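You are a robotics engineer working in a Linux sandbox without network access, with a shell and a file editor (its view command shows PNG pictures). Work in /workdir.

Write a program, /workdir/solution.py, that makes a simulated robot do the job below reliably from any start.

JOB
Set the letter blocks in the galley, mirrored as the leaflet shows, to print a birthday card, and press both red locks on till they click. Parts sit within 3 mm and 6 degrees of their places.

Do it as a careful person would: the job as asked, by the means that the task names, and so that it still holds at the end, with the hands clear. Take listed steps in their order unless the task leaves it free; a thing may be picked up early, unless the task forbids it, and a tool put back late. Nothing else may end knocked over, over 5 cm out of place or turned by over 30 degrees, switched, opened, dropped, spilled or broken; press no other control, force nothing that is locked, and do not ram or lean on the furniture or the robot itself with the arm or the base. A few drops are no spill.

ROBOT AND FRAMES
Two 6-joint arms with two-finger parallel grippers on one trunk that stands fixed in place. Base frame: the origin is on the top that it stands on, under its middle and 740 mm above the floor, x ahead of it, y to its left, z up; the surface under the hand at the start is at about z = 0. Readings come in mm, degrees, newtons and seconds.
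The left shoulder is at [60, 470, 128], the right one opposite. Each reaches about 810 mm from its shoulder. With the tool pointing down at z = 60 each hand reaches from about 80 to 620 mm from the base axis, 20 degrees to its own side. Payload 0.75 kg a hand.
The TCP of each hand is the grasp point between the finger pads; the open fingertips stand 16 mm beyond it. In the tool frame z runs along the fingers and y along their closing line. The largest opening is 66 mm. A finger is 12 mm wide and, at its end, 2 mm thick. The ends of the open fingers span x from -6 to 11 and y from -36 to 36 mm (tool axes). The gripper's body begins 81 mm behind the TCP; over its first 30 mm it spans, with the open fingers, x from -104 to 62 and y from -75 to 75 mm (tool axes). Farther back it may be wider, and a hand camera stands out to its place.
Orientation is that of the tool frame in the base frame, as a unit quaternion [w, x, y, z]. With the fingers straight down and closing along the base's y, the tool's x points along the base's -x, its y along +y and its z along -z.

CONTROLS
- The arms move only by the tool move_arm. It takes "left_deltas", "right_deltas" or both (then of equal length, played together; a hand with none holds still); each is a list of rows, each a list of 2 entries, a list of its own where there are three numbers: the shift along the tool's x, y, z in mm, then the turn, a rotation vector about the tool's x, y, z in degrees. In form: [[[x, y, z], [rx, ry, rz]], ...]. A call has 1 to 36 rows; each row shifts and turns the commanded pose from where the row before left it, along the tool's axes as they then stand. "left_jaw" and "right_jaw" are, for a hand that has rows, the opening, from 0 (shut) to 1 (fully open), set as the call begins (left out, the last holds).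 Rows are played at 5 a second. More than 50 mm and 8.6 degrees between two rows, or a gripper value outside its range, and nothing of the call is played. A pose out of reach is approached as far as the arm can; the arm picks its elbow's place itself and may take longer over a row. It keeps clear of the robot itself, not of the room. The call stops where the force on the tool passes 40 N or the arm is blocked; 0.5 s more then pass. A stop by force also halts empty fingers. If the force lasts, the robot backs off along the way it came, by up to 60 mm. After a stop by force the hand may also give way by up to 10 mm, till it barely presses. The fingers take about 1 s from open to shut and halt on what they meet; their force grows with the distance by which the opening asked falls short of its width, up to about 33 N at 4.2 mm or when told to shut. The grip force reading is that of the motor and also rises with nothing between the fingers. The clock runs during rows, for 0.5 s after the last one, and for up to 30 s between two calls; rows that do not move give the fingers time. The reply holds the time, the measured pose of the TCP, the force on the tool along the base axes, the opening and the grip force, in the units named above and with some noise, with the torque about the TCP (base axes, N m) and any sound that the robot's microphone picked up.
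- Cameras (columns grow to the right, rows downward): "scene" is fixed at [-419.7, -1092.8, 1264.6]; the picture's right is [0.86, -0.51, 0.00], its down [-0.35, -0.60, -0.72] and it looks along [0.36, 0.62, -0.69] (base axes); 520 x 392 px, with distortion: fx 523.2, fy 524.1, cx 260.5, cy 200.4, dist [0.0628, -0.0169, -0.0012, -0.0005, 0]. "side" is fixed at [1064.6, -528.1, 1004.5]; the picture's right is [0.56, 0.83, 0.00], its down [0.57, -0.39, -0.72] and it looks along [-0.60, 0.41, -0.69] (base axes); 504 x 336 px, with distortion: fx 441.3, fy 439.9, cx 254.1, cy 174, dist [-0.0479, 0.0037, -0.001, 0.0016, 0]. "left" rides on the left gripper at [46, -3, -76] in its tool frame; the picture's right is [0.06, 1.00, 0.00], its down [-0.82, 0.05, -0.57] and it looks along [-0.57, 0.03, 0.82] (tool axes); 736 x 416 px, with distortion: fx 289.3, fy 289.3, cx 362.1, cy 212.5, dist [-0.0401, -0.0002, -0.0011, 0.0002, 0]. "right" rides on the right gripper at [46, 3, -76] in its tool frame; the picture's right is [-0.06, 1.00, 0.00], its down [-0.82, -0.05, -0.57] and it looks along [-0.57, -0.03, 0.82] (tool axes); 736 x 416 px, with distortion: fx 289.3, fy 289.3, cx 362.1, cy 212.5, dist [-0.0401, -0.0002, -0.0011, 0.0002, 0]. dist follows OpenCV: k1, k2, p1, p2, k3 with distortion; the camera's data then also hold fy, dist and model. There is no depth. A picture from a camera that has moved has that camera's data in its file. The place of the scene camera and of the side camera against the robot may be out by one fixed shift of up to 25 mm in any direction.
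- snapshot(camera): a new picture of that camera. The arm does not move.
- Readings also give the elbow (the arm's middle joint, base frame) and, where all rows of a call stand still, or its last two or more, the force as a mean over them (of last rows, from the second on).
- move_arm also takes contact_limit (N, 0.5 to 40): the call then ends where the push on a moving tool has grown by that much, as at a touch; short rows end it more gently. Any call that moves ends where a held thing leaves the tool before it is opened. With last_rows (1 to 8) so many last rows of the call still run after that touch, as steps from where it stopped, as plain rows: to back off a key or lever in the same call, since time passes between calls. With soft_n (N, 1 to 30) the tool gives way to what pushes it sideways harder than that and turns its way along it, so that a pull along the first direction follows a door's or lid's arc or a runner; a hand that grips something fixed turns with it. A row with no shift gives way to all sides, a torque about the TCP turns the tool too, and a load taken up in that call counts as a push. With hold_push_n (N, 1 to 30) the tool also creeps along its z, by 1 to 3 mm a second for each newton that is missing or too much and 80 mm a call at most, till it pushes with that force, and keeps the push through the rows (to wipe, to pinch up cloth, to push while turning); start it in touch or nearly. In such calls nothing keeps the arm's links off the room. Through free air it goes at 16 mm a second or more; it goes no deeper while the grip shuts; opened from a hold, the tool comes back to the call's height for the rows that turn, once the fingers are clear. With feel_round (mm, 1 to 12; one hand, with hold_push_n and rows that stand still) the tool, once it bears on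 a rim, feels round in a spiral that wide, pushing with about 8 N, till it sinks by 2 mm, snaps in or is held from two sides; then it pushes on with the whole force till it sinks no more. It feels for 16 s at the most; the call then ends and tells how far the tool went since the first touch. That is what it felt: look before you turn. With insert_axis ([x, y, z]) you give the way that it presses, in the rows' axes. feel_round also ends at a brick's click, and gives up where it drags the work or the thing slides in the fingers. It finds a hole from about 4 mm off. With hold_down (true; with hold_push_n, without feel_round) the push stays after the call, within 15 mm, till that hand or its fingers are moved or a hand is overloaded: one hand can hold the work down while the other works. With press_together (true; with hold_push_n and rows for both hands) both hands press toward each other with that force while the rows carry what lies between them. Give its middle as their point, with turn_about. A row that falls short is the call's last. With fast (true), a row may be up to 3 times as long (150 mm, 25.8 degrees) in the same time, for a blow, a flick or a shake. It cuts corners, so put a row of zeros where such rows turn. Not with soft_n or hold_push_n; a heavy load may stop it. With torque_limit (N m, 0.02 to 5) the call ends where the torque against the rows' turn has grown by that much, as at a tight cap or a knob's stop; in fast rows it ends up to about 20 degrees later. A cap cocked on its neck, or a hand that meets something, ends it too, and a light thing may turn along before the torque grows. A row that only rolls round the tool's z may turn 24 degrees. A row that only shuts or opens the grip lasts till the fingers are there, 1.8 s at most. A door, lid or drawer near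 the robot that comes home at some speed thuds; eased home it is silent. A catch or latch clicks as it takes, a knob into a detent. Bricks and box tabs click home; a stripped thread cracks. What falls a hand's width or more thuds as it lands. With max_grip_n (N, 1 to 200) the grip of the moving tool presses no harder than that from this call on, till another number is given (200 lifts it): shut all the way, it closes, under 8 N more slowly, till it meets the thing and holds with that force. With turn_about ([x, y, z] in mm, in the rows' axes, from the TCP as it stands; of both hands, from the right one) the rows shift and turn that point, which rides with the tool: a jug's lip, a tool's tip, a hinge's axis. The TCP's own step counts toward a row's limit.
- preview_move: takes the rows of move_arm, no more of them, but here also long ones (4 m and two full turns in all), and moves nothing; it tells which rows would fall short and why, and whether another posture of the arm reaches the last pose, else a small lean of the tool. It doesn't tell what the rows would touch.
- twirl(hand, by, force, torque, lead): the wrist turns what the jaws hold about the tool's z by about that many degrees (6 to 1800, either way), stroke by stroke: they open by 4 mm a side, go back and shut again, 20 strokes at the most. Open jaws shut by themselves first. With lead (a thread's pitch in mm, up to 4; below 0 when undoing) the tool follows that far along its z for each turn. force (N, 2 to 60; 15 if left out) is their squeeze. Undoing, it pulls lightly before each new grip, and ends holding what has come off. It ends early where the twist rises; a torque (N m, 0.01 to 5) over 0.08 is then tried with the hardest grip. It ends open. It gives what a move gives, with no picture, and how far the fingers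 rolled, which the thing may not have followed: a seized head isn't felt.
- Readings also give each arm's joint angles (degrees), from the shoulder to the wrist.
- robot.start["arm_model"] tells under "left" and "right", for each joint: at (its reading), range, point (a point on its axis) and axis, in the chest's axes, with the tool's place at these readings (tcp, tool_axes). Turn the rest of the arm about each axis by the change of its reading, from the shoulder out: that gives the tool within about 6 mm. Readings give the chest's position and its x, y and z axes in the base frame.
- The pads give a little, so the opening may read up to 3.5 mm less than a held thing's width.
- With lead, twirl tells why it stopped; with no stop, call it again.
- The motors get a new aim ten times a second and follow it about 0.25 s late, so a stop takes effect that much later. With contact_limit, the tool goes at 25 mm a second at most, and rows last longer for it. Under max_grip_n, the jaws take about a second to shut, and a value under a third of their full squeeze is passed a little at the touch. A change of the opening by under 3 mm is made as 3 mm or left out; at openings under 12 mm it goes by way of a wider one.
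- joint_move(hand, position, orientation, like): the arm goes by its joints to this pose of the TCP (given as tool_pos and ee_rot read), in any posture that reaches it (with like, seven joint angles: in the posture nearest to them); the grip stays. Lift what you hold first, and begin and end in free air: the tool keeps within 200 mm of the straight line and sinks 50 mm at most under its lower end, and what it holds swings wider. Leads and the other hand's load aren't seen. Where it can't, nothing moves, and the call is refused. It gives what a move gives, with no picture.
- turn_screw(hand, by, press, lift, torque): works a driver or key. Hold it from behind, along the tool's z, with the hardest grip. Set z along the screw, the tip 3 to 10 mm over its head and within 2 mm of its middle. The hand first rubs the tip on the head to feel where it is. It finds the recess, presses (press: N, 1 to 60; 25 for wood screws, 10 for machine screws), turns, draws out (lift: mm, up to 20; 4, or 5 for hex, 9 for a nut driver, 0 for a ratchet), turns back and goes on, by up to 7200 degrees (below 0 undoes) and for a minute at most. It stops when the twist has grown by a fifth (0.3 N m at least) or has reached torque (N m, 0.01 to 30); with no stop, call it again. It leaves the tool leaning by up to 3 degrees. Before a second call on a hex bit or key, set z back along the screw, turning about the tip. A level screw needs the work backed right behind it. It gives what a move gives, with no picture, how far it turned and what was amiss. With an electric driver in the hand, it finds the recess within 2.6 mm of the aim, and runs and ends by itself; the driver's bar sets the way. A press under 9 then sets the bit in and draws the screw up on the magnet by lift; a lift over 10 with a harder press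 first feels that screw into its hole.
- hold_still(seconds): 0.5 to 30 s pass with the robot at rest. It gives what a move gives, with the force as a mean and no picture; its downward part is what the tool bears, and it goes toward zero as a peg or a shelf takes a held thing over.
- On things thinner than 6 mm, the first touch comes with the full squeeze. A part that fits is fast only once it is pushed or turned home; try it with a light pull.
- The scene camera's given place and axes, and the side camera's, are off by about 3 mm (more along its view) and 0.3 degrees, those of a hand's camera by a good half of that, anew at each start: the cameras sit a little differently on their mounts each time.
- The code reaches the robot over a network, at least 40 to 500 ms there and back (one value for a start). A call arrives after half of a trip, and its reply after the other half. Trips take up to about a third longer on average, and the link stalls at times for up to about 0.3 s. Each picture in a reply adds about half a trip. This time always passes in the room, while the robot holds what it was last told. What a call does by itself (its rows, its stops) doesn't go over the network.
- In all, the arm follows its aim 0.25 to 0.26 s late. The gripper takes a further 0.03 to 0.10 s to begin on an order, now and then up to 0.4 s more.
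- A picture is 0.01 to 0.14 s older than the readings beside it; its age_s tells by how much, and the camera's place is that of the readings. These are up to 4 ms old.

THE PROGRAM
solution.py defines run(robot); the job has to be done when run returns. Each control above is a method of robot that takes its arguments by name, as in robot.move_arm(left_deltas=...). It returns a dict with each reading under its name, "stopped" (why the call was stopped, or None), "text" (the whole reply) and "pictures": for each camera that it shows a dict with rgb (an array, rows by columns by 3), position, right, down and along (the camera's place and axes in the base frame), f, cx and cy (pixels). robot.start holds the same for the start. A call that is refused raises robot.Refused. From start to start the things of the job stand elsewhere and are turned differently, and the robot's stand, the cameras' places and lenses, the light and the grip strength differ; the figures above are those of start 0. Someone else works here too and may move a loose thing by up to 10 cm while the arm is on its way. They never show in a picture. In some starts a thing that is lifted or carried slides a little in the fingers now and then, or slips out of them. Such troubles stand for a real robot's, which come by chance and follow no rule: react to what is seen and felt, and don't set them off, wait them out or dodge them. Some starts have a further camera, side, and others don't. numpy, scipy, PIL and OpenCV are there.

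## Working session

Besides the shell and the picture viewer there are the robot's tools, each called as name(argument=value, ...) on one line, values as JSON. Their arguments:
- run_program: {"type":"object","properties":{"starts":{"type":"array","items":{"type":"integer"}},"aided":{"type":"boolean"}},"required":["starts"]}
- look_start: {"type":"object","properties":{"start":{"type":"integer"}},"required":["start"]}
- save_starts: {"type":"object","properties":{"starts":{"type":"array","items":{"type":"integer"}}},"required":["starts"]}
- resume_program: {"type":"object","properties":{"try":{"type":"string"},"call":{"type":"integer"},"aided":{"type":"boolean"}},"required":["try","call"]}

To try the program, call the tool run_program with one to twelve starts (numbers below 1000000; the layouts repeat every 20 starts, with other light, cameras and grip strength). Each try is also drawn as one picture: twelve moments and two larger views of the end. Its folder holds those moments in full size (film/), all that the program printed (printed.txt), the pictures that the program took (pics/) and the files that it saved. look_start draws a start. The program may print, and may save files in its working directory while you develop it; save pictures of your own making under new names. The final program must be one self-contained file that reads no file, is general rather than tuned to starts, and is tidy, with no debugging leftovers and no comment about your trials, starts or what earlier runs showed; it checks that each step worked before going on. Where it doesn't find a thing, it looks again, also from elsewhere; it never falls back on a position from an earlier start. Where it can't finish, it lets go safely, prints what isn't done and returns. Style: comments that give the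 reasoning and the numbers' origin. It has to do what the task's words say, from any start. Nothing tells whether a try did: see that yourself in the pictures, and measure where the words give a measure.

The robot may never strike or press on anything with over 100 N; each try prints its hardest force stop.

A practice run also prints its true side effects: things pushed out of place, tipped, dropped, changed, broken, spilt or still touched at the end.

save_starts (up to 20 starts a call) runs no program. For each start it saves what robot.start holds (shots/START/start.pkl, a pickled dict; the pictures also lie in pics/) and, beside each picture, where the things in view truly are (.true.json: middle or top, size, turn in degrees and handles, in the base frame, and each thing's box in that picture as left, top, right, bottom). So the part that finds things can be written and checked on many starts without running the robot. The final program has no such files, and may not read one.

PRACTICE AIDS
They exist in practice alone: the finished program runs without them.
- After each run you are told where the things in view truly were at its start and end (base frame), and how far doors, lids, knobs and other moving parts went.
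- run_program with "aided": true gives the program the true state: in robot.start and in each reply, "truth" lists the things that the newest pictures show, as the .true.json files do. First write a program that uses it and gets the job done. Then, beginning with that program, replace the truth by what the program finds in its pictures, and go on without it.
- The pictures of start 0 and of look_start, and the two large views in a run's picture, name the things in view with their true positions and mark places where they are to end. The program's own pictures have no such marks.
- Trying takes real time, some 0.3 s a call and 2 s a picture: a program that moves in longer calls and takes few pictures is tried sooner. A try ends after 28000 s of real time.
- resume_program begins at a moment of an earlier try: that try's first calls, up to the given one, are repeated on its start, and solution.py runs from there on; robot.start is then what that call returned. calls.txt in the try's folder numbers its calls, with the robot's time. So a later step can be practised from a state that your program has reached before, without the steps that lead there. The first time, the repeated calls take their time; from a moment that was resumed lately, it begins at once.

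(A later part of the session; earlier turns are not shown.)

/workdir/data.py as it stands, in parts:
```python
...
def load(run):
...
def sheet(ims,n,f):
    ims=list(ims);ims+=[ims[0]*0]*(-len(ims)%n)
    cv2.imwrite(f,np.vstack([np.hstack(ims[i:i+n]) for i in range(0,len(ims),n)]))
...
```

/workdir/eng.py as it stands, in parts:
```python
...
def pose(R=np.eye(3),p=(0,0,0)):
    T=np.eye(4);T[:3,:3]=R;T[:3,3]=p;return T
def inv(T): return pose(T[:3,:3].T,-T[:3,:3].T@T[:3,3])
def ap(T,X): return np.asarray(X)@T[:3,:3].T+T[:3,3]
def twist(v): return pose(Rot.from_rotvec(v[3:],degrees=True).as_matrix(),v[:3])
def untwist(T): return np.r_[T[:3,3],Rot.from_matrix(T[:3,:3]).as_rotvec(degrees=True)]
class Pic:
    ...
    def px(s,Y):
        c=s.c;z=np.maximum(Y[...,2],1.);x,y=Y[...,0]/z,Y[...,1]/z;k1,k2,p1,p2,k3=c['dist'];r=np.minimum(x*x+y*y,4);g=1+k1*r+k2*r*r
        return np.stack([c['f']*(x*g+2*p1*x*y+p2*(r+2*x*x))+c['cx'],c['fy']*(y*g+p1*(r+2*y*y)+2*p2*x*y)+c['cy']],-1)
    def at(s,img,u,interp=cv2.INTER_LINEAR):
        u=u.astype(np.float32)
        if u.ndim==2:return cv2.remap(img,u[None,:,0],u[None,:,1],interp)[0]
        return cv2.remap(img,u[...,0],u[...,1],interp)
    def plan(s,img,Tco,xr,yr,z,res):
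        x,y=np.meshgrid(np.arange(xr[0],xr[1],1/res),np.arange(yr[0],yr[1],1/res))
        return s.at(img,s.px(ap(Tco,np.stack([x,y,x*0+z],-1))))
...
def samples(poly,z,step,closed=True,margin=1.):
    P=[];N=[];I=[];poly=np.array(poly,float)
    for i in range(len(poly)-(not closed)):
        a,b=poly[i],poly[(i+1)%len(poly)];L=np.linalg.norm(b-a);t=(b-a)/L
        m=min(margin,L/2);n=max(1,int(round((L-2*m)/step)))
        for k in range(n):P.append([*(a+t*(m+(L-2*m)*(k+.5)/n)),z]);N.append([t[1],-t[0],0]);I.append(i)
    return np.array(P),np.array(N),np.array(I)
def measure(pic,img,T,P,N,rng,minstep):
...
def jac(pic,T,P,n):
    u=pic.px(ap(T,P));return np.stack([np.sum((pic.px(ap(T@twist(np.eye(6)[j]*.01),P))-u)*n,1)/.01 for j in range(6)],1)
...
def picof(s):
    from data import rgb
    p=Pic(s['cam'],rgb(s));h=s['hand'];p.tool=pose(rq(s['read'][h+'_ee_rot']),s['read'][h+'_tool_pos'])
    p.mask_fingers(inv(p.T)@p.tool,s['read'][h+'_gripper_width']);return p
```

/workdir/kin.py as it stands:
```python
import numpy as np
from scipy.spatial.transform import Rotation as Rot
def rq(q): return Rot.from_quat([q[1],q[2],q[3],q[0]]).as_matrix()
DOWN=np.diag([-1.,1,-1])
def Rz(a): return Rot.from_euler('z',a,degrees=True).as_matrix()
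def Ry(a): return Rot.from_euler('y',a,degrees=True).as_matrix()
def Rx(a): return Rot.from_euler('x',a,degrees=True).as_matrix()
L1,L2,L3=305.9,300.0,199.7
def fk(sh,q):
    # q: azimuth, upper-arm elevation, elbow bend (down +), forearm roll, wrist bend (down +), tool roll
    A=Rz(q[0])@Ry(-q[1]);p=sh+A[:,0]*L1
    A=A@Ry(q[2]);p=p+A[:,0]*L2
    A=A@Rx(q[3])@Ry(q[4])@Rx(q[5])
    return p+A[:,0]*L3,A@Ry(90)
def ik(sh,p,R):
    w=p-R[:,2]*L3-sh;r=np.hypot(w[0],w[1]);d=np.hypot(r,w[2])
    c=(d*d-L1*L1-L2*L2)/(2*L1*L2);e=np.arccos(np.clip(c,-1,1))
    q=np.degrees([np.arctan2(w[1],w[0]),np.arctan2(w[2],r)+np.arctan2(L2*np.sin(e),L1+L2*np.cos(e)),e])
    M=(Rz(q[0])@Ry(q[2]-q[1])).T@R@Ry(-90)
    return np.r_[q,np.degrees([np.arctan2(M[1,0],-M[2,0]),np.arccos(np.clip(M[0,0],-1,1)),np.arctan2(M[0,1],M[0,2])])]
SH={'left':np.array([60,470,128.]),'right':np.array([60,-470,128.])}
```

View /workdir/v/a.png

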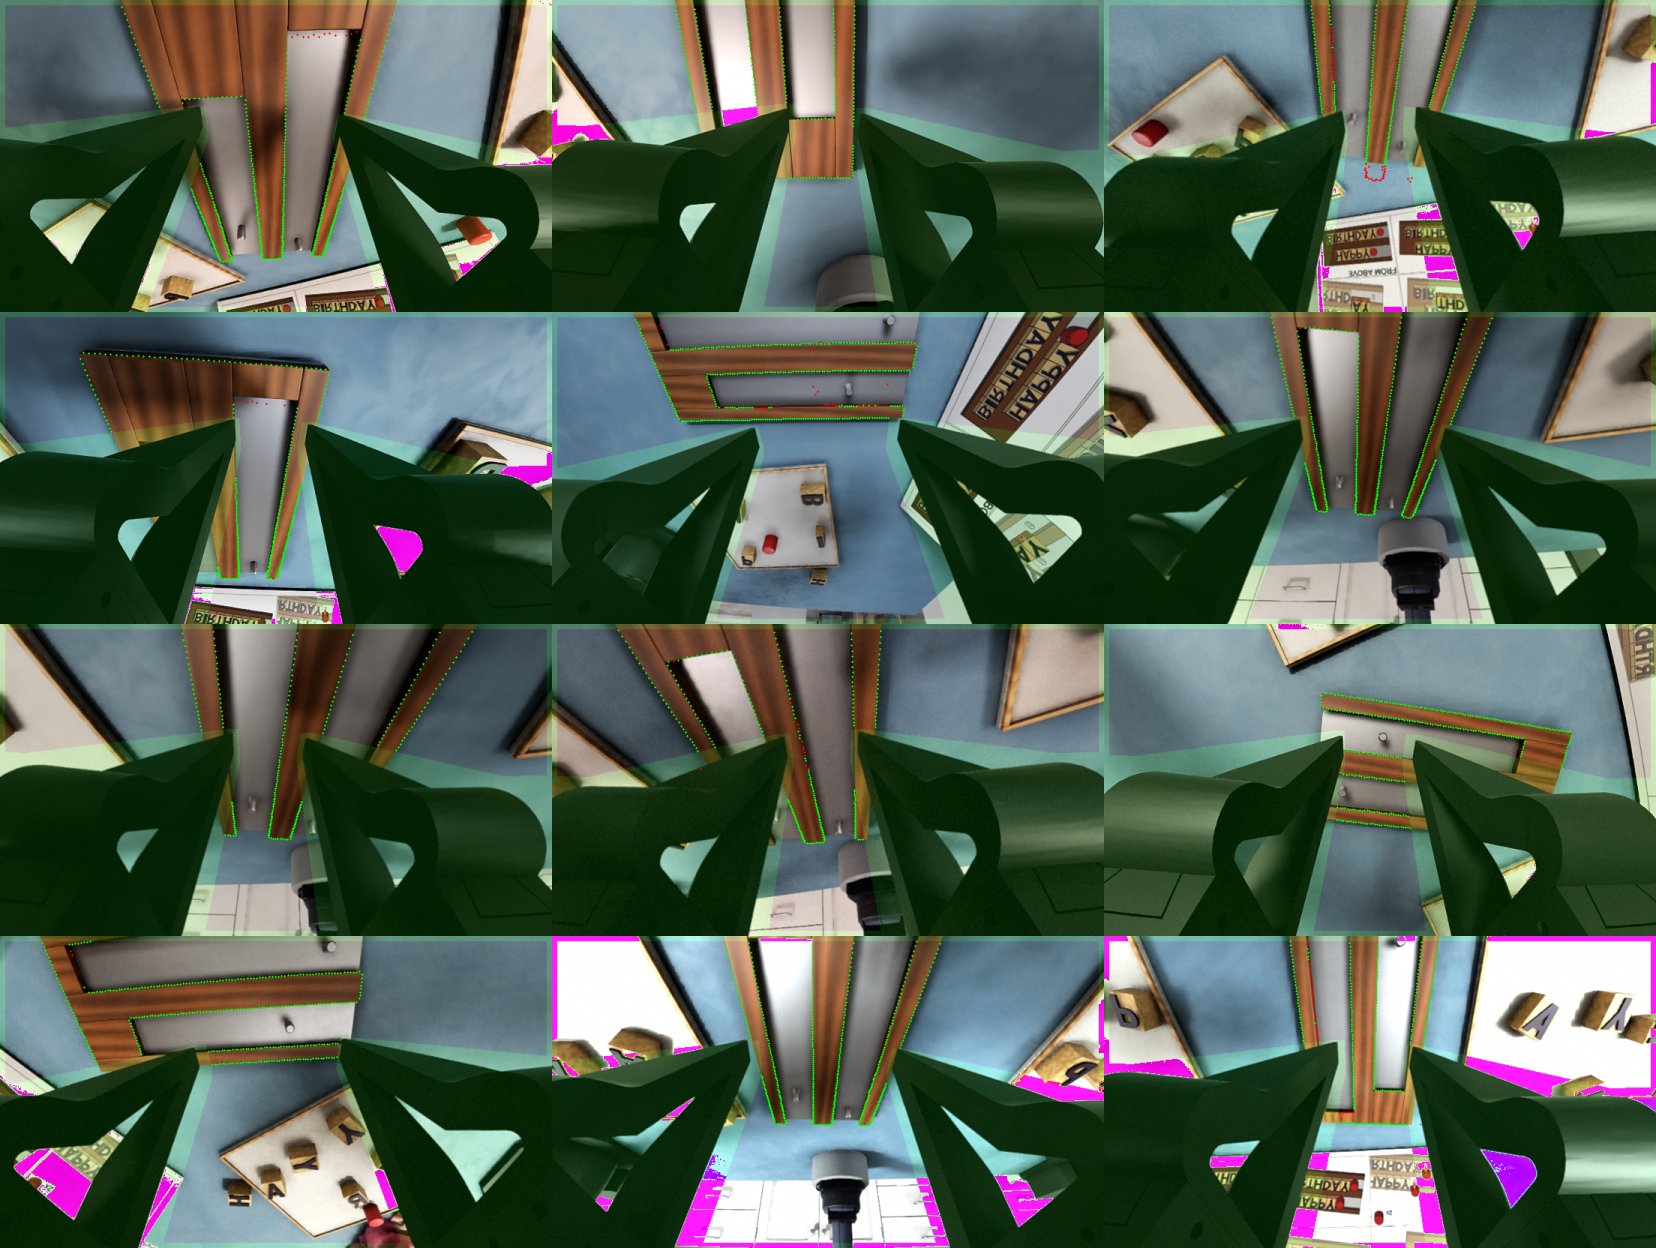

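```bash
cd /workdir; cat > kinerr.py <<'E'
from eng import *;from data import *
import pickle
from scipy.optimize import least_squares
np.set_printoptions(linewidth=200,suppress=True,precision=2)
A=pickle.load(open('gal.pkl','rb'))
def torque(q):
    c1=np.cos(np.radians(q[1]));c2=np.cos(np.radians(q[1]-q[2]));p,R=fk(np.zeros(3),q);u=Rz(q[0])[:,0];c3=R[:,2]@u
    return c1,c2,c3
for r in RUNS:
  log,_=load(r)
  for h in SH:
    S=[s for s in A if s['run']==r and s['hand']==h and s['q']>.8]
    if len(S)<12:continue
    T0=S[0];mount=np.mean([inv(pose(rq(s['read'][h+'_ee_rot']),s['read'][h+'_tool_pos']))@picof(s).T for s in S[:8]],0);mount[:3,:3]=Rot.from_matrix(mount[:3,:3]).as_matrix()
    for s in S:
        c=s['cam'];Tc=pose(Rot.from_matrix(np.array([c['right'],c['down'],c['along']]).T).as_matrix(),c['position']);Tt=Tc@inv(mount);s['qq']=ik(SH[h],Tt[:3,3],Tt[:3,:3])
    def res(v,mode,raw=False):
        o=[]
        for s in S:
            q=s['qq'].copy();t=torque(q);q+=v[:6]
            if mode>=1:q[1]-=v[15]*t[0]+v[16]*t[1];q[2]+=v[17]*t[1];q[4]+=v[18]*t[2]
            p,R=fk(SH[h],q);Tc=pose(R,p)@twist(v[6:12])@mount
            Tg=s['Tg']@twist(np.r_[v[12:14],v[19],0,0,v[14]])
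            # error expressed at the tool
            e=untwist(inv(Tg)@Tc@s['T']);X=ap(inv(Tg),p);e[:3]+=np.cross(np.radians(e[3:]),X)
            o.append(e)
        o=np.array(o)
        if raw:return o
        return np.r_[(o/[.5,.3,.3,.15,.15,.1]).ravel(),v[:6]/2,v[6:9]/1.5,v[9:12]/(.2 if mode<2 else 3),v[12:15]/.3,v[15:19]/1,v[19]/2]
    print(r,h,len(S),'none',np.sqrt(np.mean(res(np.zeros(20),0,True)**2,0)))
    for mode in(1,2):
        x=least_squares(res,np.zeros(20),args=(mode,),loss='soft_l1').x
        o=res(x,mode,True);print('   ',mode,1.48*np.median(abs(o),0),'off',x[:6],'mnt',x[6:12],'sag',x[15:])
    if r==RUNS[0] and h=='left':print(np.c_[o,[s['qq'] for s in S]])
E
python3 kinerr.py
```

```text
005_start0 left 21 none [ 5.03 11.69  2.78  2.71  4.46  4.64]
    1 [0.15 0.18 0.16 0.09 0.09 0.04] off [-2.29 -1.86 -0.25  5.16 -1.64  1.91] mnt [ 0.68 -0.   -0.45  0.03 -0.1   0.01] sag [-0.66  0.02 -0.77  0.46 -2.  ]
    2 [0.14 0.18 0.16 0.09 0.09 0.04] off [-2.29 -1.86 -0.24  5.16 -1.64  0.57] mnt [ 0.68  0.01 -0.46  0.03 -0.1   1.36] sag [-0.65  0.01 -0.78  0.45 -1.96]
[[  -0.05   -0.11   -0.07   -0.02   -0.02   -0.08  -73.62   46.32   63.96    1.59   72.35  -48.38]
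 [  -0.02    0.21    0.17    0.     -0.08   -0.03  -76.62   48.01   63.93   11.66   68.22  -53.98]
 [   0.     -0.14   -0.02    0.11    0.15   -0.04  -69.97   28.05   31.89   10.07   97.24   46.47]
 [   0.36   -0.32    0.54    0.12    0.03    0.02  -74.33   34.68   39.84    6.44   81.54  130.59]
 [   0.04    0.16   -0.35    0.1     0.02   -0.05  -64.84   35.51   46.4     0.56   80.58  140.75]
 [  -0.35    0.06   -0.37   -0.01   -0.05   -0.01  -70.88   44.7    57.6     7.65   71.98  133.46]
 [   0.51   -0.04    0.02    0.08    0.1    -0.01  -75.49   40.21   53.62    7.64   72.04  128.94]
 [   1.86   -0.05   -0.03    0.56    0.09   -0.05  -58.97   25.1    25.56   -7.48   86.47 -122.3 ]
 [  -0.31   -0.23   -0.27   -0.27    0.06    0.    -71.11   40.58   43.09   -7.55   97.38  -46.19]
 [   0.1     0.21   -0.04    0.09   -0.11   -0.07  -75.72   41.16   57.64   12.1    66.52  -53.73]
 [  -1.1    -1.01   -1.04    0.31   -0.28    0.06  -66.36   41.48   42.86   -1.37   92.32  139.76]
 [   0.09    0.12    0.11    0.01   -0.04    0.01  -79.63   44.96   58.1    10.26   71.84  124.11]
 [   0.02    0.09   -0.09   -0.07   -0.01    0.    -79.61   46.42   58.41   10.27   72.96  124.11]
 [   0.2     0.02   -0.16   -0.07    0.1    -0.01  -79.16   46.45   57.44   10.26   73.23  124.57]
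 [  -0.06    0.09    0.1    -0.06   -0.09    0.06  -79.46   45.81   56.58   10.28   73.65  124.17]
 [   0.03    0.03    0.11   -0.05   -0.09    0.02  -79.45   45.85   57.21   10.25   73.65  124.38]
 [   0.13    0.08    0.1    -0.04   -0.02    0.05  -80.     45.4    54.82   10.27   74.9   124.05]
 [  -0.07   -0.25    0.3     0.02    0.04    0.    -79.95   45.63   57.52   10.27   73.11  124.1 ]
 [   0.06   -0.02   -0.09   -0.05    0.02    0.01  -79.84   45.66   55.95   10.26   74.19  124.09]
 [  -0.12    0.22    0.19   -0.05   -0.07    0.04  -80.08   45.69   55.33   10.27   75.51  123.99]
 [   0.12   -0.16    0.23    0.03    0.06    0.04  -79.62   45.72   56.38   10.26   73.74  124.14]]
005_start0 right 19 none [18.96  2.46  2.5   1.73  1.08  7.5 ]
    1 [18.62  0.43  0.2   0.07  0.09  0.03] off [ 0.12 -2.04  0.32  0.88  0.67 -7.59] mnt [  4.83  -1.27 -14.04   0.03  -0.15  -0.02] sag [ 0.01 -2.17 -0.23 -0.68 15.63]
    2 [18.35  0.43  0.2   0.07  0.1   0.03] off [ 0.1  -2.    0.32  0.88  0.67 -1.65] mnt [  4.56  -1.76 -14.16   0.03  -0.16  -5.96] sag [ 0.02 -2.14 -0.23 -0.68 15.77]
005_start21 left 21 none [2.44 1.15 0.82 1.79 1.28 1.71]
    1 [0.35 0.19 0.28 0.24 0.15 0.08] off [-0.31 -2.83 -0.98  1.71  1.48 -1.64] mnt [ 0.1   0.96 -6.19  0.21 -0.3  -0.01] sag [-1.09 -0.17 -0.81 -0.4  -1.54]
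    2 [0.34 0.19 0.28 0.24 0.16 0.09] off [-0.32 -2.84 -0.97  1.72  1.48 -0.5 ] mnt [ 0.12  0.96 -6.11  0.23 -0.32 -1.17] sag [-1.1  -0.18 -0.83 -0.37 -1.53]
005_start21 right 19 none [1.78 3.14 1.38 0.3  0.5  1.54]
    1 [0.29 0.18 0.39 0.07 0.1  0.06] off [-0.42 -0.58  0.58  0.31  0.43 -1.48] mnt [ 0.07 -1.15 -0.59 -0.01 -0.14 -0.01] sag [ 0.23 -1.   -0.56 -0.07  1.74]
    2 [0.28 0.18 0.39 0.07 0.1  0.06] off [-0.42 -0.59  0.58  0.31  0.43 -0.45] mnt [ 0.05 -1.15 -0.58 -0.02 -0.14 -1.04] sag [ 0.22 -1.01 -0.56 -0.07  1.7 ]
005_start42 left 21 none [1.56 4.95 2.65 0.32 1.42 0.9 ]
    1 [0.34 0.33 0.08 0.12 0.05 0.03] off [-0.8  -0.03  0.4   0.9  -1.58 -1.32] mnt [ 0.93  1.4  -1.39 -0.22 -0.05 -0.01] sag [ 0.44 -0.46  0.11 -0.08  1.28]
    2 [0.33 0.32 0.08 0.13 0.05 0.04] off [-0.81 -0.03  0.38  0.9  -1.57 -0.41] mnt [ 0.95  1.38 -1.39 -0.23 -0.05 -0.94] sag [ 0.44 -0.46  0.12 -0.08  1.32]
005_start42 right 18 none [6.54 2.68 2.71 1.36 2.02 3.2 ]
    1 [0.21 0.19 0.35 0.17 0.04 0.03] off [-0.16  0.29  0.1   2.37 -1.6   2.03] mnt [-0.33  0.76  0.56 -0.12 -0.    0.01] sag [ 0.57 -0.57  0.59 -0.54  2.61]
    2 [0.21 0.19 0.35 0.17 0.04 0.03] off [-0.16  0.28  0.1   2.37 -1.6   0.6 ] mnt [-0.35  0.75  0.56 -0.13 -0.01  1.44] sag [ 0.56 -0.57  0.59 -0.53  2.61]
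005_start7 left 21 none [ 1.82 11.52  7.1   6.7   0.84  4.2 ]
    1 [0.3  0.18 0.27 0.09 0.07 0.13] off [-1.09 -1.33  0.83  5.49  3.41 -5.65] mnt [ 1.33 -1.26 -0.33  0.01  0.1  -0.02] sag [-0.06 -0.32 -1.14 -0.22 -0.94]
    2 [0.3  0.18 0.27 0.09 0.07 0.13] off [-1.09 -1.33  0.84  5.49  3.41 -1.31] mnt [ 1.23 -1.36 -0.31  0.02  0.11 -4.36] sag [-0.06 -0.32 -1.15 -0.21 -0.97]
005_start7 right 20 none [22.71  1.32  1.28  0.3   0.97  0.36]
    1 [11.59  0.36  0.39  0.17  0.15  0.04] off [-1.56 -2.09 -1.08  0.82 -0.04 -1.45] mnt [  3.18   2.21 -61.44  -0.26  -0.2   -0.01] sag [ 0.63 -2.88  1.19 -3.26 63.74]
    2 [11.58  0.34  0.4   0.16  0.15  0.04] off [-1.56 -2.12 -1.07  0.81 -0.04 -0.43] mnt [  3.3    2.16 -61.04  -0.28  -0.21  -1.1 ] sag [ 0.63 -2.89  1.15 -3.24 63.27]
005_start69 left 21 none [2.16 1.33 0.79 1.37 1.99 1.19]
    1 [0.59 0.47 0.26 0.2  0.11 0.03] off [ 0.77  0.45  0.16 -2.49  0.17  2.54] mnt [-1.79  0.44 -0.28 -0.22 -0.2   0.02] sag [ 0.6  -0.38  0.18 -0.72  2.01]
    2 [0.59 0.47 0.26 0.19 0.11 0.03] off [ 0.77  0.45  0.18 -2.5   0.16  0.73] mnt [-1.8   0.39 -0.3  -0.22 -0.21  1.83] sag [ 0.6  -0.39  0.17 -0.75  1.99]
005_start13 left 21 none [14.44  4.13  1.13  3.93  0.78  1.05]
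    1 [0.28 0.14 0.3  0.07 0.11 0.03] off [ 1.57 -1.36  0.87 -0.57  3.73  2.12] mnt [ 0.6   1.06 -4.38 -0.02 -0.04  0.01] sag [ 0.44 -0.59 -1.96  0.3  -0.27]
    2 [0.28 0.14 0.31 0.07 0.11 0.03] off [ 1.57 -1.37  0.86 -0.57  3.73  0.63] mnt [ 0.57  1.08 -4.39 -0.02 -0.04  1.51] sag [ 0.44 -0.59 -1.96  0.3  -0.27]
005_start13 right 12 none [12.65 11.    1.86  1.74  2.45  0.29]
    1 [0.74 0.27 0.3  0.2  0.13 0.03] off [ 0.61  0.25  0.48  0.74 -2.98 -0.49] mnt [ 1.08  2.01 -1.98  0.02  0.06 -0.  ] sag [ 0.58 -0.69  0.07  0.01  4.82]
    2 [0.74 0.27 0.3  0.19 0.13 0.03] off [ 0.61  0.26  0.48  0.74 -2.98 -0.16] mnt [ 1.09  2.   -2.    0.02  0.07 -0.33] sag [ 0.58 -0.69  0.08 -0.    4.85]
```

```bash
cd /workdir; cat > glyph0.py <<'E'
from eng import *;from data import *
import pickle
from scipy.optimize import least_squares
np.set_printoptions(linewidth=200,suppress=True,precision=2)
A=pickle.load(open('gal.pkl','rb'))
def torque(q):
    p,R=fk(np.zeros(3),q);return np.cos(np.radians(q[1])),np.cos(np.radians(q[1]-q[2])),R[:,2]@Rz(q[0])[:,0]
def camT(c): return pose(Rot.from_matrix(np.array([c['right'],c['down'],c['along']]).T).as_matrix(),c['position'])
def model(h,q,v,mount):
    t=torque(q);q=q+v[:6];q[1]-=v[15]*t[0]+v[16]*t[1];q[2]+=v[17]*t[1];q[4]+=v[18]*t[2]
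    p,R=fk(SH[h],q);return pose(R,p)@twist(v[6:12])@mount
ALL=[]
for r in RUNS:
  log,SS=load(r)
  for h in SH:
    S=[s for s in A if s['run']==r and s['hand']==h and s['q']>.8]
    mount=np.mean([inv(pose(rq(s['read'][h+'_ee_rot']),s['read'][h+'_tool_pos']))@camT(s['cam']) for s in SS if s['hand']==h],0);mount[:3,:3]=Rot.from_matrix(mount[:3,:3]).as_matrix()
    for s in S+SS:
        if s['hand']==h:Tt=camT(s['cam'])@inv(mount);s['qq']=ik(SH[h],Tt[:3,3],Tt[:3,:3])
    def res(v):
        o=[]
        for s in S:
            Tc=model(h,s['qq'],v,mount);Tg=s['Tg']@twist(np.r_[v[12:14],0,0,0,v[14]])
            e=untwist(inv(Tg)@Tc@s['T']);e[:3]+=np.cross(np.radians(e[3:]),ap(inv(Tg),Tc[:3,3])*[1,1,0]);o.append(e)
        return np.r_[(np.array(o)/[1,.3,.3,.15,.15,.1]).ravel(),v[:6]/2,v[6:9]/1.5,v[9:12]/.2,v[12:15]/.3,v[15:19]/.5]
    x=least_squares(res,np.zeros(19),loss='soft_l1').x;x=least_squares(res,x,loss='cauchy').x
    print(r,h,x)
    for s in SS:
        if s['hand']==h:s['Tc']=model(h,s['qq'],x,mount);ALL.append(s)
pickle.dump(ALL,open('all.pkl','wb'))
ims=[]
for L in 'hapybirtd':
    crops=[]
    for s in ALL:
        if s['tag']!=f'near letter {L} block':continue
        p=picof(s);t=min([t for t in s['truth'] if t['name']==s['tag'][5:]],key=lambda t:np.linalg.norm(np.array(t['centre'][:2])-s['read'][s['hand']+'_tool_pos'][:2]))
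        T=inv(s['Tc'])@pose(Rz(t['yaw']),[*t['centre'][:2],t['foot_top_z'][0]])
        im=p.plan(p.rgb,T,(-24,24),(-26,26),22,10);crops.append(im)
    def feat(im):
        w=(im[...,0]-im[...,2])/(im[...,0]+15);l=im[...,0]
        return cv2.GaussianBlur(((w<.22)&(l<110)).astype(np.float32),(0,0),3)
    ref=feat(crops[0])[70:-70,80:-80];acc=[]
    for im in crops:
        l=cv2.minMaxLoc(cv2.matchTemplate(feat(im),ref,cv2.TM_CCOEFF_NORMED))[3]
        acc.append(cv2.warpAffine(im,np.float32([[1,0,80-l[0]],[0,1,70-l[1]]]),im.shape[1::-1],borderMode=cv2.BORDER_REPLICATE))
    m=np.mean(acc,0);ys,xs=np.nonzero(feat(m)[70:-70,80:-80]>.5);c=[(xs.min()+xs.max())/2+80-240,(ys.min()+ys.max())/2+70-260]
    m=cv2.warpAffine(m,np.float32([[1,0,-c[0]],[0,1,-c[1]]]),m.shape[1::-1])[::-1,:,::-1];m=np.ascontiguousarray(np.clip(m*1.3,0,255).astype(np.uint8))[60:-60,70:-70].copy()
    for k in range(-15,16,5):
        cv2.line(m,(170+k*10,0),(170+k*10,400),(0,255,0) if k else (0,0,255),1);cv2.line(m,(0,199+k*10),(340,199+k*10),(0,255,0) if k else (0,0,255),1)
    ims.append(m);print(L,len(crops),(xs.max()-xs.min())/10,(ys.max()-ys.min())/10)
sheet(ims,5,'v/a.png')
E
time python3 glyph0.py
```

```text
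005_start0 left [-2.27 -1.6  -0.73  5.13 -1.62  2.24  0.79  0.02 -1.28  0.01 -0.09  0.01  0.29 -0.29 -1.   -0.44 -0.04 -0.2   0.46]
005_start0 right [-0.68 -0.24  0.06  0.87  0.58 -7.79 -0.16 -1.83  0.77 -0.02 -0.16 -0.    0.01 -0.06 -0.71  0.04 -0.13 -0.02  0.07]
005_start21 left [-0.23 -0.51 -0.32  1.75  1.62 -1.64 -0.45  0.61 -1.29  0.13 -0.28 -0.01 -0.01 -5.28 -0.27 -0.05 -0.11 -0.12 -0.34]
005_start21 right [-0.36  0.18  0.06  0.25  0.37 -1.69  0.34 -1.5   0.8  -0.05 -0.18 -0.01 -0.   -0.03 -0.3  -0.09  0.01  0.01  0.05]
005_start42 left [-0.79  0.26  0.57  0.9  -1.61 -1.35  1.03  1.42 -0.28 -0.2  -0.06 -0.01  0.05 -0.04 -0.37  0.42 -0.16 -0.03  0.05]
005_start42 right [-0.22  0.57  0.11  2.37 -1.68  1.53 -0.77  0.65  1.09 -0.16  0.03  0.01  0.01  0.12  0.6   0.43  0.12  0.52 -0.14]
005_start7 left [-1.19 -0.79  0.29  5.45  3.41 -5.74  1.32 -1.17  0.05  0.04  0.06 -0.01 -7.26 -0.01  0.15  0.05 -0.21 -0.2  -0.12]
005_start7 right [ 0.05 -0.25  0.34  0.83 -0.41 -0.41 -1.59  1.46  0.59 -0.14 -0.23 -0.   -0.01  0.15 -0.01  0.26 -0.45 -0.14  0.08]
005_start69 left [ 0.78  0.33  0.18 -2.49  0.23  2.63 -1.56  0.57  0.9  -0.18 -0.27  0.01  0.05 -0.07 -0.32  0.35 -0.17  0.04 -0.49]
005_start69 right [ 0.97  1.52  1.38 -0.39 -2.8   0.22 -2.12  0.78  8.49  0.07 -0.44  0.    0.06  0.14  0.41  0.45  0.03  0.11  0.23]
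005_start13 left [ 1.57 -1.42 -0.8  -0.55  3.76  2.08  0.69  1.16 -4.45 -0.01 -0.05  0.01 -0.02 -0.14  0.94 -0.02 -0.26 -0.34 -0.02]
005_start13 right [ 0.45 -0.47 -0.17  0.75 -3.11 -0.09  1.11  1.96 -1.27  0.04  0.05 -0.   -4.43  0.01  0.41  0.04 -0.09 -0.1   0.2 ]
h 12 29.7 32.3
a 12 22.2 28.3
p 12 18.5 27.7
y 12 20.6 32.3
b 6 26.7 27.9
i 6 18.1 28.9
r 6 19.6 27.2
t 6 17.6 27.5
d 6 27.4 27.9
real	0m41.727s
user	0m41.628s
sys	0m0.407s
```

View /workdir/v/a.png

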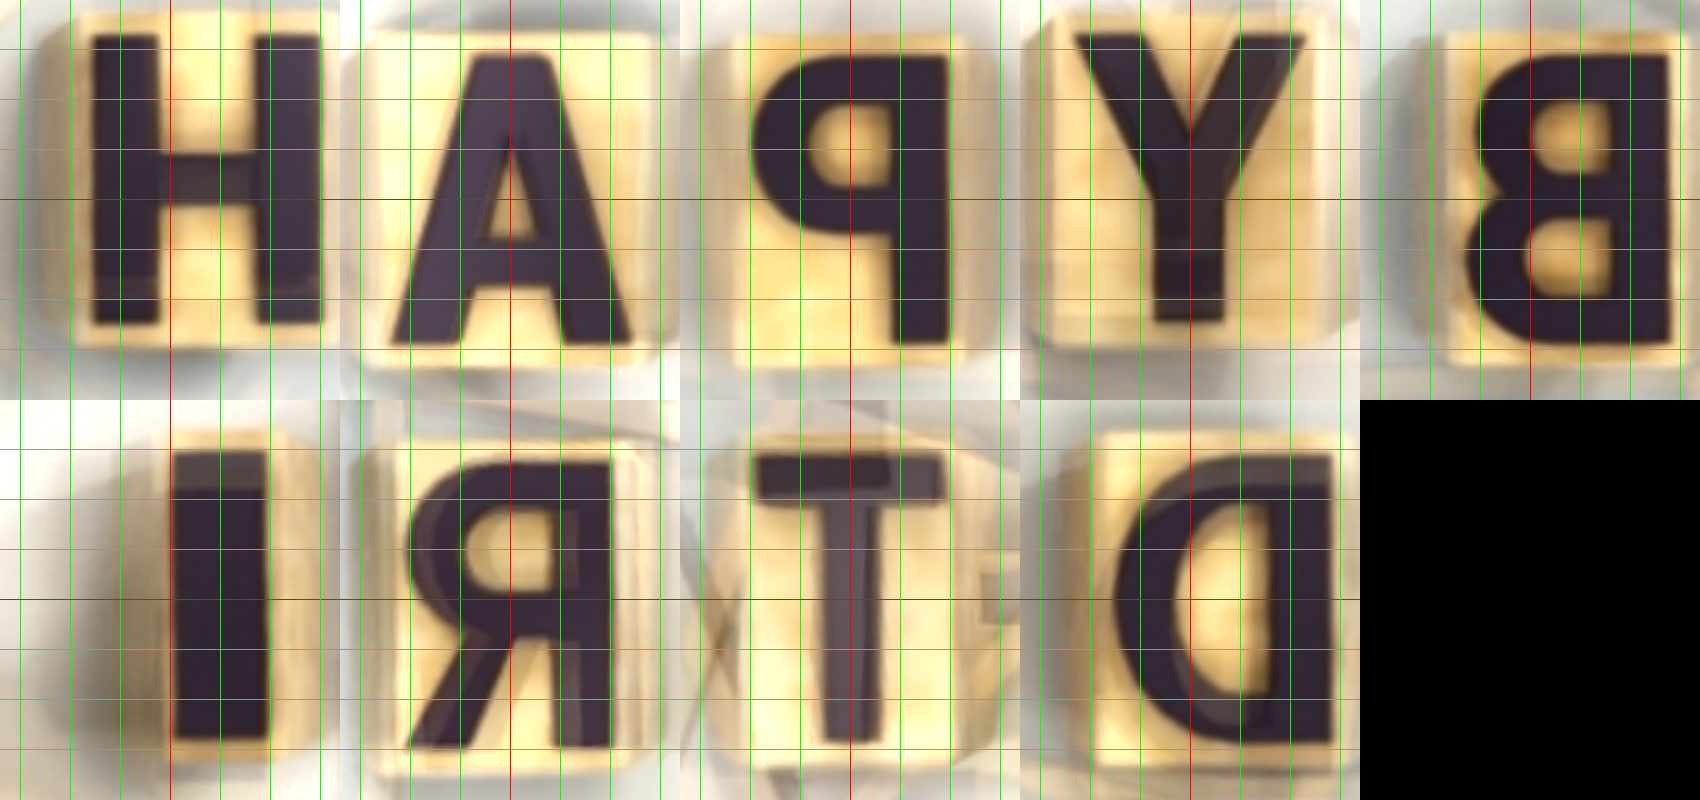

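```bash
cd /workdir; cat > glyphs0.py <<'E'
import numpy as np
def arc(cx,cy,rx,ry,a0,a1,n): return [(cx+rx*np.cos(a),cy+ry*np.sin(a)) for a in np.radians(np.linspace(a0,a1,n))]
W=dict(h=26,a=28,p=23,y=27,b=24,i=12,r=24,t=22,d=25)
# outlines CCW, holes CW (ink on the left)
G=dict(
h=[[(-11.3,-14.5),(-5,-14.5),(-5,-2.5),(5,-2.5),(5,-14.5),(11.3,-14.5),(11.3,14.5),(5,14.5),(5,2.5),(-5,2.5),(-5,14.5),(-11.3,14.5)]],
a=[[(-12.2,-14.5),(-5.2,-14.5),(-3.5,-8.8),(3.5,-8.8),(5.2,-14.5),(12.2,-14.5),(3.7,14.5),(-3.7,14.5)],[(2.2,-3.8),(-2.2,-3.8),(0,4)]],
p=[[(3.8,-14.5),(9.7,-14.5),(9.7,14.5)]+arc(0,5.5,9.7,9,90,270,8)+[(3.8,-3.5)],[(3.8,9.5),(3.8,1.5)]+arc(0,5.5,4,4,270,90,5)],
y=[[(-3.5,-14.5),(3.5,-14.5),(3.5,-2),(11.7,14.5),(4.7,14.5),(0,4.5),(-4.7,14.5),(-11.7,14.5),(-3.5,-2)]],
b=[[(10.2,-14.5),(10.2,14.5)]+arc(-.5,6.5,8.8,8,90,205,5)+[(-6.7,.3)]+arc(-1,-6,9.2,8.5,160,270,5),[(4.2,9.7),(4.2,2.7)]+arc(0,6.2,3.7,3.5,270,90,5),[(4.2,-2.1),(4.2,-9.6)]+arc(-.5,-5.85,3.9,3.75,270,90,5)],
i=[[(-4.5,-14.5),(4.5,-14.5),(4.5,14.5),(-4.5,14.5)]],
r=[[(4.3,-14.5),(10.3,-14.5),(10.3,14.5)]+arc(-.5,5.5,9.8,9,90,243,7)+[(-10.3,-14.5),(-4.2,-14.5),(.3,-3.5),(4.3,-3.5)],[(4.3,9.5),(4.3,1.5)]+arc(0,5.5,4.4,4,270,90,5)],
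t=[[(-2.9,-14.5),(2.9,-14.5),(2.9,9.4),(9.6,9.4),(9.6,14.5),(-9.6,14.5),(-9.6,9.4),(-2.9,9.4)]],
d=[[(10.9,-14.5),(10.9,14.5)]+arc(3,0,13.9,14.5,90,270,10),[(4.7,9.5),(4.7,-9.5)]+arc(2.5,0,7.2,9.5,270,90,7)])
G={k:[np.array(p,float) for p in v] for k,v in G.items()}
E
cat > glyph1.py <<'E'
from eng import *;from data import *;from glyphs0 import *
import pickle
np.set_printoptions(linewidth=200,suppress=True,precision=2)
ALL=pickle.load(open('all.pkl','rb'));ZS=21.;ZT=23.
class Multi:pass
def model(L,T):
    cam=inv(T)[:3,3];P=[];N=[];K=[];meta=[]
    for ci,c in enumerate(G[L]):
        p,n,i=samples(c,ZT,1.,margin=.8);wall=np.sum(n*(cam-p),1)>0;p[wall,2]=ZS
        for a,b,j,w in zip(p,n,i,wall):
            e=c[(j+1)%len(c)]-c[j];t=(a[:2]-c[j])@e/(e@e);P.append(a);N.append(-b);K.append(0);meta.append((ci,j,t,w))
    w=W[L]/2;p,n,i=samples([(-w,-17),(w,-17),(w,17),(-w,17)],ZS,1.,margin=1.5);wall=np.sum(n*(cam-p),1)>0;p[wall,2]=0
    for a,b,j,w in zip(p,n,i,wall):P.append(a);N.append(b);K.append(1);meta.append((-1,j,0,not w))
    return np.array(P),np.array(N),np.array(K),meta
def bfit(pic,L,T0,T,sig,ranges):
    g=np.zeros(2)
    for rng in ranges:
        P,N,K,meta=model(L,T);m=[measure(pic,im,T,P,N,rng,4) for im in(pic.red,pic.wood)]
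        u,n,off,ok,vis,st=[np.where((K==0).reshape(-1,*[1]*(a.ndim-1)),a,b) for a,b in zip(*m)]
        J=np.c_[jac(pic,T,P,n),K==0,K==1];e0=np.r_[untwist(inv(T0)@T),0,0];Wp=1/np.r_[sig,.2,.2]**2;x=np.r_[np.zeros(6),g]
        for c in np.geomspace(rng,max(.5,rng/5),5):
            r=off-J@x;w=ok/(1+(r/c)**2)**2/(max(.5,rng/3))**2;H=J.T@(J*w[:,None])+np.diag(Wp);x=np.linalg.solve(H,J.T@(w*off)-Wp*e0)
        T=T@twist(x[:6]);g=x[6:]
    r=off-J@x;inl=ok&(abs(r)<1);return dict(T=T,r=r,inl=inl,J=J,P=P,N=N,n=n,K=K,meta=meta,g=g,u=u+n*off[:,None],q=inl[K==0].mean(),Wp=Wp)
def tmpl(L,res):
    m=np.ones((int(32*res),int((W[L]-1)*res)),np.uint8)*255
    cv2.fillPoly(m,[np.round(((c+[(W[L]-1)/2,16])*res-.5)*16).astype(np.int32) for c in G[L]],0,cv2.LINE_AA,4);return m.astype(np.float32)
OBS=[]
for s in ALL:
    if not s['tag'].startswith(('near','mid')):continue
    L=s['tag'].split()[2] if 'letter' in s['tag'] else None
    if not L:continue
    p=picof(s);t=min([t for t in s['truth'] if t['name']==f'letter {L} block'],key=lambda t:np.linalg.norm(np.array(t['centre'][:2])-s['read'][s['hand']+'_tool_pos'][:2]))
    T=inv(s['Tc'])@pose(Rz(t['yaw']),[*t['centre'][:2],t['foot_top_z'][0]])
    im=p.plan(np.log(p.red+20)+p.wood/60,T,(-26,26),(-28,28),22,2);sc=cv2.matchTemplate(im,tmpl(L,2),cv2.TM_CCOEFF_NORMED);_,v,_,l=cv2.minMaxLoc(sc)
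    T=T@pose(p=[l[0]/2-26+(W[L]-1)/2,l[1]/2-28+16,0]);OBS.append([p,L,T,T,s])
sig=[5,5,4,.4,.4,2]
for it in range(5):
    idx={};n=1
    for L in G:
        idx[L,'w']=n;n+=1
        for ci,c in enumerate(G[L]):idx[L,ci]=n;n+=2*len(c)
    H=np.zeros((n,n));b=np.zeros(n);st=[]
    for o in OBS:
        p,L,T0,T,s=o;f=bfit(p,L,T0,T,sig,[4,3,2] if it==0 else [2]);o[3]=T=f['T'];st.append([f['q'],np.sqrt(np.mean(f['r'][f['inl']]**2)),*f['g'],untwist(inv(T0)@T)[2]])
        if f['q']<.7:continue
        P,N=f['P'],f['N'];u=p.px(ap(T,P));gx=np.stack([np.sum((p.px(ap(T,P+.01*np.eye(3)[k]))-u)*f['n'],1)/.01 for k in range(3)],1)
        D=np.zeros((len(P),n))
        for k,(ci,j,t,w) in enumerate(f['meta']):
            if w:D[k,0]=gx[k,2]
            if ci<0:
                if j in(1,3):D[k,idx[L,'w']]=gx[k,0]*N[k,0]/2
            else:
                a=idx[L,ci];m=len(G[L][ci]);D[k,a+2*j:a+2*j+2]+=(1-t)*gx[k,:2];j=(j+1)%m;D[k,a+2*j:a+2*j+2]+=t*gx[k,:2]
        k=f['inl'];D=D[k];J=f['J'][k];r=f['r'][k];Q=np.eye(len(J))-J@np.linalg.solve(J.T@J+np.diag(f['Wp']*.25*np.r_[[1]*6,30,30]),J.T);H+=D.T@Q@D;b+=D.T@Q@(r+J[:,6:]@f['g'])
    x=np.linalg.solve(H+np.eye(n)*12,b);ZS+=x[0]
    for L in G:
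        W[L]+=x[idx[L,'w']]
        for ci,c in enumerate(G[L]):c+=x[idx[L,ci]:idx[L,ci]+2*len(c)].reshape(-1,2)
    print(ZS,np.mean(st,0),np.std(st,0),np.min(st,0)[0],{k:round(float(v),2) for k,v in W.items()})
for L in G:print(L,[np.round(c,1).tolist() for c in G[L]])
pickle.dump((G,W,ZS),open('glyphs.pkl','wb'))
E
time python3 glyph1.py
```

```text
21.005796819749893 [ 0.93  0.31  0.12 -0.09 -0.78] [0.08 0.05 0.13 0.15 1.33] 0.6707317073170732 {'h': 26.21, 'a': 27.35, 'p': 22.81, 'y': 26.51, 'b': 23.65, 'i': 12.64, 'r': 24.22, 't': 21.77, 'd': 25.27}
20.851096012916248 [ 0.98  0.23  0.04 -0.05 -0.82] [0.04 0.05 0.1  0.11 1.29] 0.6790123456790124 {'h': 26.27, 'a': 27.25, 'p': 22.86, 'y': 26.5, 'b': 23.63, 'i': 12.79, 'r': 24.28, 't': 21.75, 'd': 25.39}
20.741355771749994 [ 0.98  0.21  0.02 -0.03 -0.83] [0.04 0.04 0.1  0.1  1.3 ] 0.6666666666666666 {'h': 26.3, 'a': 27.27, 'p': 22.89, 'y': 26.53, 'b': 23.64, 'i': 12.82, 'r': 24.31, 't': 21.77, 'd': 25.41}
20.6690488717668 [ 0.98  0.21  0.02 -0.02 -0.75] [0.04 0.04 0.1  0.1  1.29] 0.6666666666666666 {'h': 26.32, 'a': 27.28, 'p': 22.91, 'y': 26.54, 'b': 23.66, 'i': 12.85, 'r': 24.34, 't': 21.77, 'd': 25.42}
20.62038510120987 [ 0.98  0.21  0.02 -0.02 -0.71] [0.04 0.04 0.1  0.1  1.3 ] 0.6666666666666666 {'h': 26.33, 'a': 27.29, 'p': 22.93, 'y': 26.55, 'b': 23.67, 'i': 12.86, 'r': 24.35, 't': 21.78, 'd': 25.43}
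h [[[-11.1, -14.5], [-5.1, -14.4], [-5.0, -2.7], [5.1, -2.7], [5.1, -14.5], [11.1, -14.4], [11.2, 14.4], [5.1, 14.5], [5.1, 2.6], [-5.0, 2.6], [-5.1, 14.4], [-11.1, 14.5]]]
a [[[-12.0, -14.5], [-5.5, -14.5], [-4.0, -8.8], [4.1, -8.8], [5.5, -14.5], [12.0, -14.5], [3.7, 14.4], [-3.6, 14.5]], [[2.8, -3.9], [-2.7, -3.9], [0.1, 6.9]]]
p [[[4.2, -14.5], [9.4, -14.5], [9.4, 14.5], [-0.3, 14.6], [-4.5, 14.2], [-7.9, 11.6], [-9.7, 7.6], [-9.7, 3.4], [-7.9, -0.5], [-4.6, -3.0], [-0.2, -3.5], [4.1, -3.4]], [[4.2, 9.4], [4.1, 1.5], [-0.3, 1.4], [-3.4, 2.0], [-4.9, 5.5], [-3.4, 9.1], [-0.4, 9.7]]]
y [[[-3.2, -14.5], [3.3, -14.5], [3.3, -2.3], [11.6, 14.6], [4.9, 14.5], [0.0, 3.6], [-4.8, 14.6], [-11.6, 14.5], [-3.2, -2.3]]]
b [[[9.7, -14.5], [9.7, 14.4], [-0.7, 14.5], [-4.9, 13.9], [-8.1, 10.9], [-9.3, 7.0], [-8.5, 3.2], [-6.8, 0.9], [-9.7, -3.0], [-10.2, -7.2], [-8.8, -11.1], [-5.4, -14.0], [-1.2, -14.5]], [[4.3, 9.8], [4.3, 2.7], [-0.2, 2.5], [-3.0, 3.1], [-4.2, 6.3], [-3.1, 9.3], [-0.2, 10.0]], [[4.3, -2.2], [4.4, -9.7], [-0.8, -10.0], [-3.8, -9.2], [-5.0, -5.8], [-3.7, -2.7], [-0.7, -1.9]]]
i [[[-4.2, -14.6], [4.6, -14.5], [4.5, 14.6], [-4.4, 14.5]]]
r [[[4.6, -14.5], [10.3, -14.5], [10.2, 14.5], [-0.6, 14.5], [-4.7, 14.0], [-8.2, 11.2], [-9.9, 7.7], [-10.0, 3.6], [-8.2, -0.2], [-4.3, -3.4], [-10.5, -14.5], [-4.3, -14.5], [0.3, -3.6], [4.6, -3.6]], [[4.6, 9.5], [4.6, 1.5], [-0.3, 1.4], [-3.6, 2.0], [-5.2, 5.5], [-3.6, 9.0], [-0.3, 9.7]]]
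t [[[-2.5, -14.4], [2.6, -14.5], [2.7, 9.5], [9.3, 9.6], [9.2, 14.6], [-9.0, 14.5], [-9.1, 9.6], [-2.6, 9.3]]]
d [[[10.6, -14.4], [10.6, 14.4], [2.9, 14.5], [-2.1, 14.1], [-6.4, 11.5], [-9.2, 7.6], [-10.7, 2.5], [-10.7, -2.6], [-9.3, -7.7], [-6.3, -11.6], [-2.1, -14.2], [2.9, -14.6]], [[4.8, 9.1], [4.8, -9.3], [2.3, -9.9], [-1.5, -8.9], [-4.3, -5.0], [-5.2, 0.1], [-4.4, 5.0], [-1.5, 8.9], [2.3, 9.7]]]
real	0m9.382s
user	0m14.004s
sys	0m0.946s
```

```bash
cd /workdir; cat > fing.py <<'E'
from eng import *;from data import *
import pickle
from scipy.optimize import least_squares
np.set_printoptions(linewidth=200,suppress=True,precision=2)
ALL=pickle.load(open('all.pkl','rb'))
OB=[]
for i in range(20):
    s=pickle.load(open(f'shots/{i}/start.pkl','rb'))
    for h in SH:
        p=Pic(s['pictures'][h],s['pictures'][h]['rgb']);OB.append((p,inv(p.T)@pose(rq(s[h+'_ee_rot']),s[h+'_tool_pos']),s[h+'_gripper_width'],(i,h)))
for r in RUNS:
    for h in SH:
        S=[s for s in ALL if s['run']==r and s['hand']==h and s['tag']=='galley']
        for s in (S[0],S[9],S[10]):
            p=picof(s);OB.append((p,inv(p.T)@p.tool,s['read'][h+'_gripper_width'],(r,h)))
keys=sorted({o[3] for o in OB},key=str);ki={k:i for i,k in enumerate(keys)}
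g=np.array([16,25,-18, 7.5,1.5,16, 7.5,0,16, -3,0,16, -7,1.,-20.])
def pts(g,w):
    V=g.reshape(5,3);P=[];D=[]
    for sg in(1,-1):
        for a,b,n in((0,1,14),(2,3,5),(3,4,14)):
            t=np.linspace(.15,.85,n)[:,None];P.append((V[a]+(V[b]-V[a])*t+[0,w/2,0])*[1,sg,1]);D.append(np.tile((V[b]-V[a])*[1,sg,1]*sg/np.linalg.norm(V[b]-V[a]),(n,1)))
    return np.vstack(P),np.vstack(D)
m=np.zeros((len(keys),3))
for it,rng in enumerate([14,10,6,4,3]):
    M=[]
    for p,T,w,k in OB:
        P,D=pts(g,w);P=P+m[ki[k]];u=p.px(ap(T,P));t=p.px(ap(T,P+.1*D))-u;t/=np.linalg.norm(t,axis=1)[:,None];n=np.c_[-t[:,1],t[:,0]]
        s=np.arange(-rng,rng+.01,.25);f=p.at(p.lum,u[:,None]+s[None,:,None]*n[:,None]);d=f[:,4:]-f[:,:-4];dark=f[:,:-4]<.5*f.max(1)[:,None]+20;j=(d*dark).argmax(1)
        M.append((u+n*s[2:-2][j][:,None],n,d.max(1)>12))
    def res(x):
        gg=x[:15];mm=x[15:].reshape(-1,3);o=[]
        for (p,T,w,k),(u,n,ok) in zip(OB,M):o.append(np.sum((p.px(ap(T,pts(gg,w)[0]+mm[ki[k]]))-u)*n,1)*ok/.4)
        return np.r_[np.concatenate(o),mm.ravel()/1.5,(gg-g)/np.array([3,3,.3,1,1,.001,1,1,.001,1,1,.001,3,3,.3])]
    x=least_squares(res,np.r_[g,m.ravel()],loss='soft_l1',max_nfev=6).x;r=res(x)[:66*len(OB)]*.4;g=x[:15];m=x[15:].reshape(-1,3)
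    print(g,m.mean(0),m.std(0),np.median(abs(r)))
ims=[]
for p,T,w,k in OB[::7][:9]:
    im=cv2.resize(p.rgb[100:320,130:600,::-1].astype(np.uint8),None,fx=1.2,fy=1.2)
    for u in p.px(ap(T,pts(g,w)[0]+m[ki[k]])):cv2.circle(im,tuple(np.round((u-[130,100])*1.2).astype(int)),1,(0,0,255),-1)
    ims.append(im)
sheet(ims,3,'v/a.png')
E
time python3 fing.py
cat > pins.py <<'E'
from eng import *;from data import *
import pickle
A=pickle.load(open('gal.pkl','rb'))
ims=[]
for z in(3,4,5,20):
  row=[]
  for c in((-66,29),(-98,-29)):
    acc=0;n=0
    for s in A:
        if s['q']<.95:continue
        p=picof(s);T=s['T']
        if not p.at(p.free,p.px(ap(T,[[*c,12]])),0)[0] or np.linalg.norm(ap(T,[*c,12]))>190:continue
        im=p.plan(p.lum,T,(c[0]-12,c[0]+12),(c[1]-24,c[1]+24),z,10);im=np.log(im+10);acc=acc+np.hypot(cv2.Sobel(im,-1,1,0),cv2.Sobel(im,-1,0,1))**.7;n+=1
    im=cv2.cvtColor(np.uint8(np.clip(acc/n*900,0,255)),cv2.COLOR_GRAY2BGR)
    for k in range(-20,21,5):cv2.line(im,(120+k*10,0),(120+k*10,8),(0,0,255));cv2.line(im,(0,240+k*10),(8,240+k*10),(0,0,255))
    cv2.line(im,(120,0),(120,480),(0,128,0));cv2.line(im,(0,240),(240,240),(0,128,0));ims.append(im)
sheet(ims,4,'v/b.png')
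E
python3 pins.py
```

```text
[ 13.38  24.73 -18.6    8.13   1.88  16.     7.5   -0.38  16.    -2.64   0.5   16.    -9.     1.09 -19.8 ] [-0.07 -0.19  0.02] [1.01 1.17 0.34] 1.2739958614617866
[ 13.4   24.7  -18.61   8.58   2.06  16.     7.51  -0.27  16.    -2.43   0.39  16.    -9.86   1.51 -19.65] [-0.07 -0.19  0.03] [1.18 1.32 0.45] 0.6967077318045347
[ 13.57  24.23 -18.77   8.28   3.11  16.     7.53  -0.03  16.    -1.23  -0.08  16.   -13.6    3.27 -19.13] [-0.12 -0.22  0.12] [1.43 1.39 1.74] 0.3223901718837263
[ 13.6   24.21 -18.78   8.28   3.12  16.     7.53  -0.    16.    -1.27  -0.05  16.   -13.63   3.27 -19.11] [-0.12 -0.22  0.12] [1.44 1.4  1.74] 0.28808481417664666
[ 14.13  22.58 -19.12   7.93   4.36  16.     7.53  -0.01  16.    -1.29  -0.04  16.   -13.93   3.44 -19.08] [-0.12 -0.23  0.15] [1.46 1.41 1.75] 0.262692360820492
real	0m43.780s
user	0m47.056s
sys	0m0.667s
```

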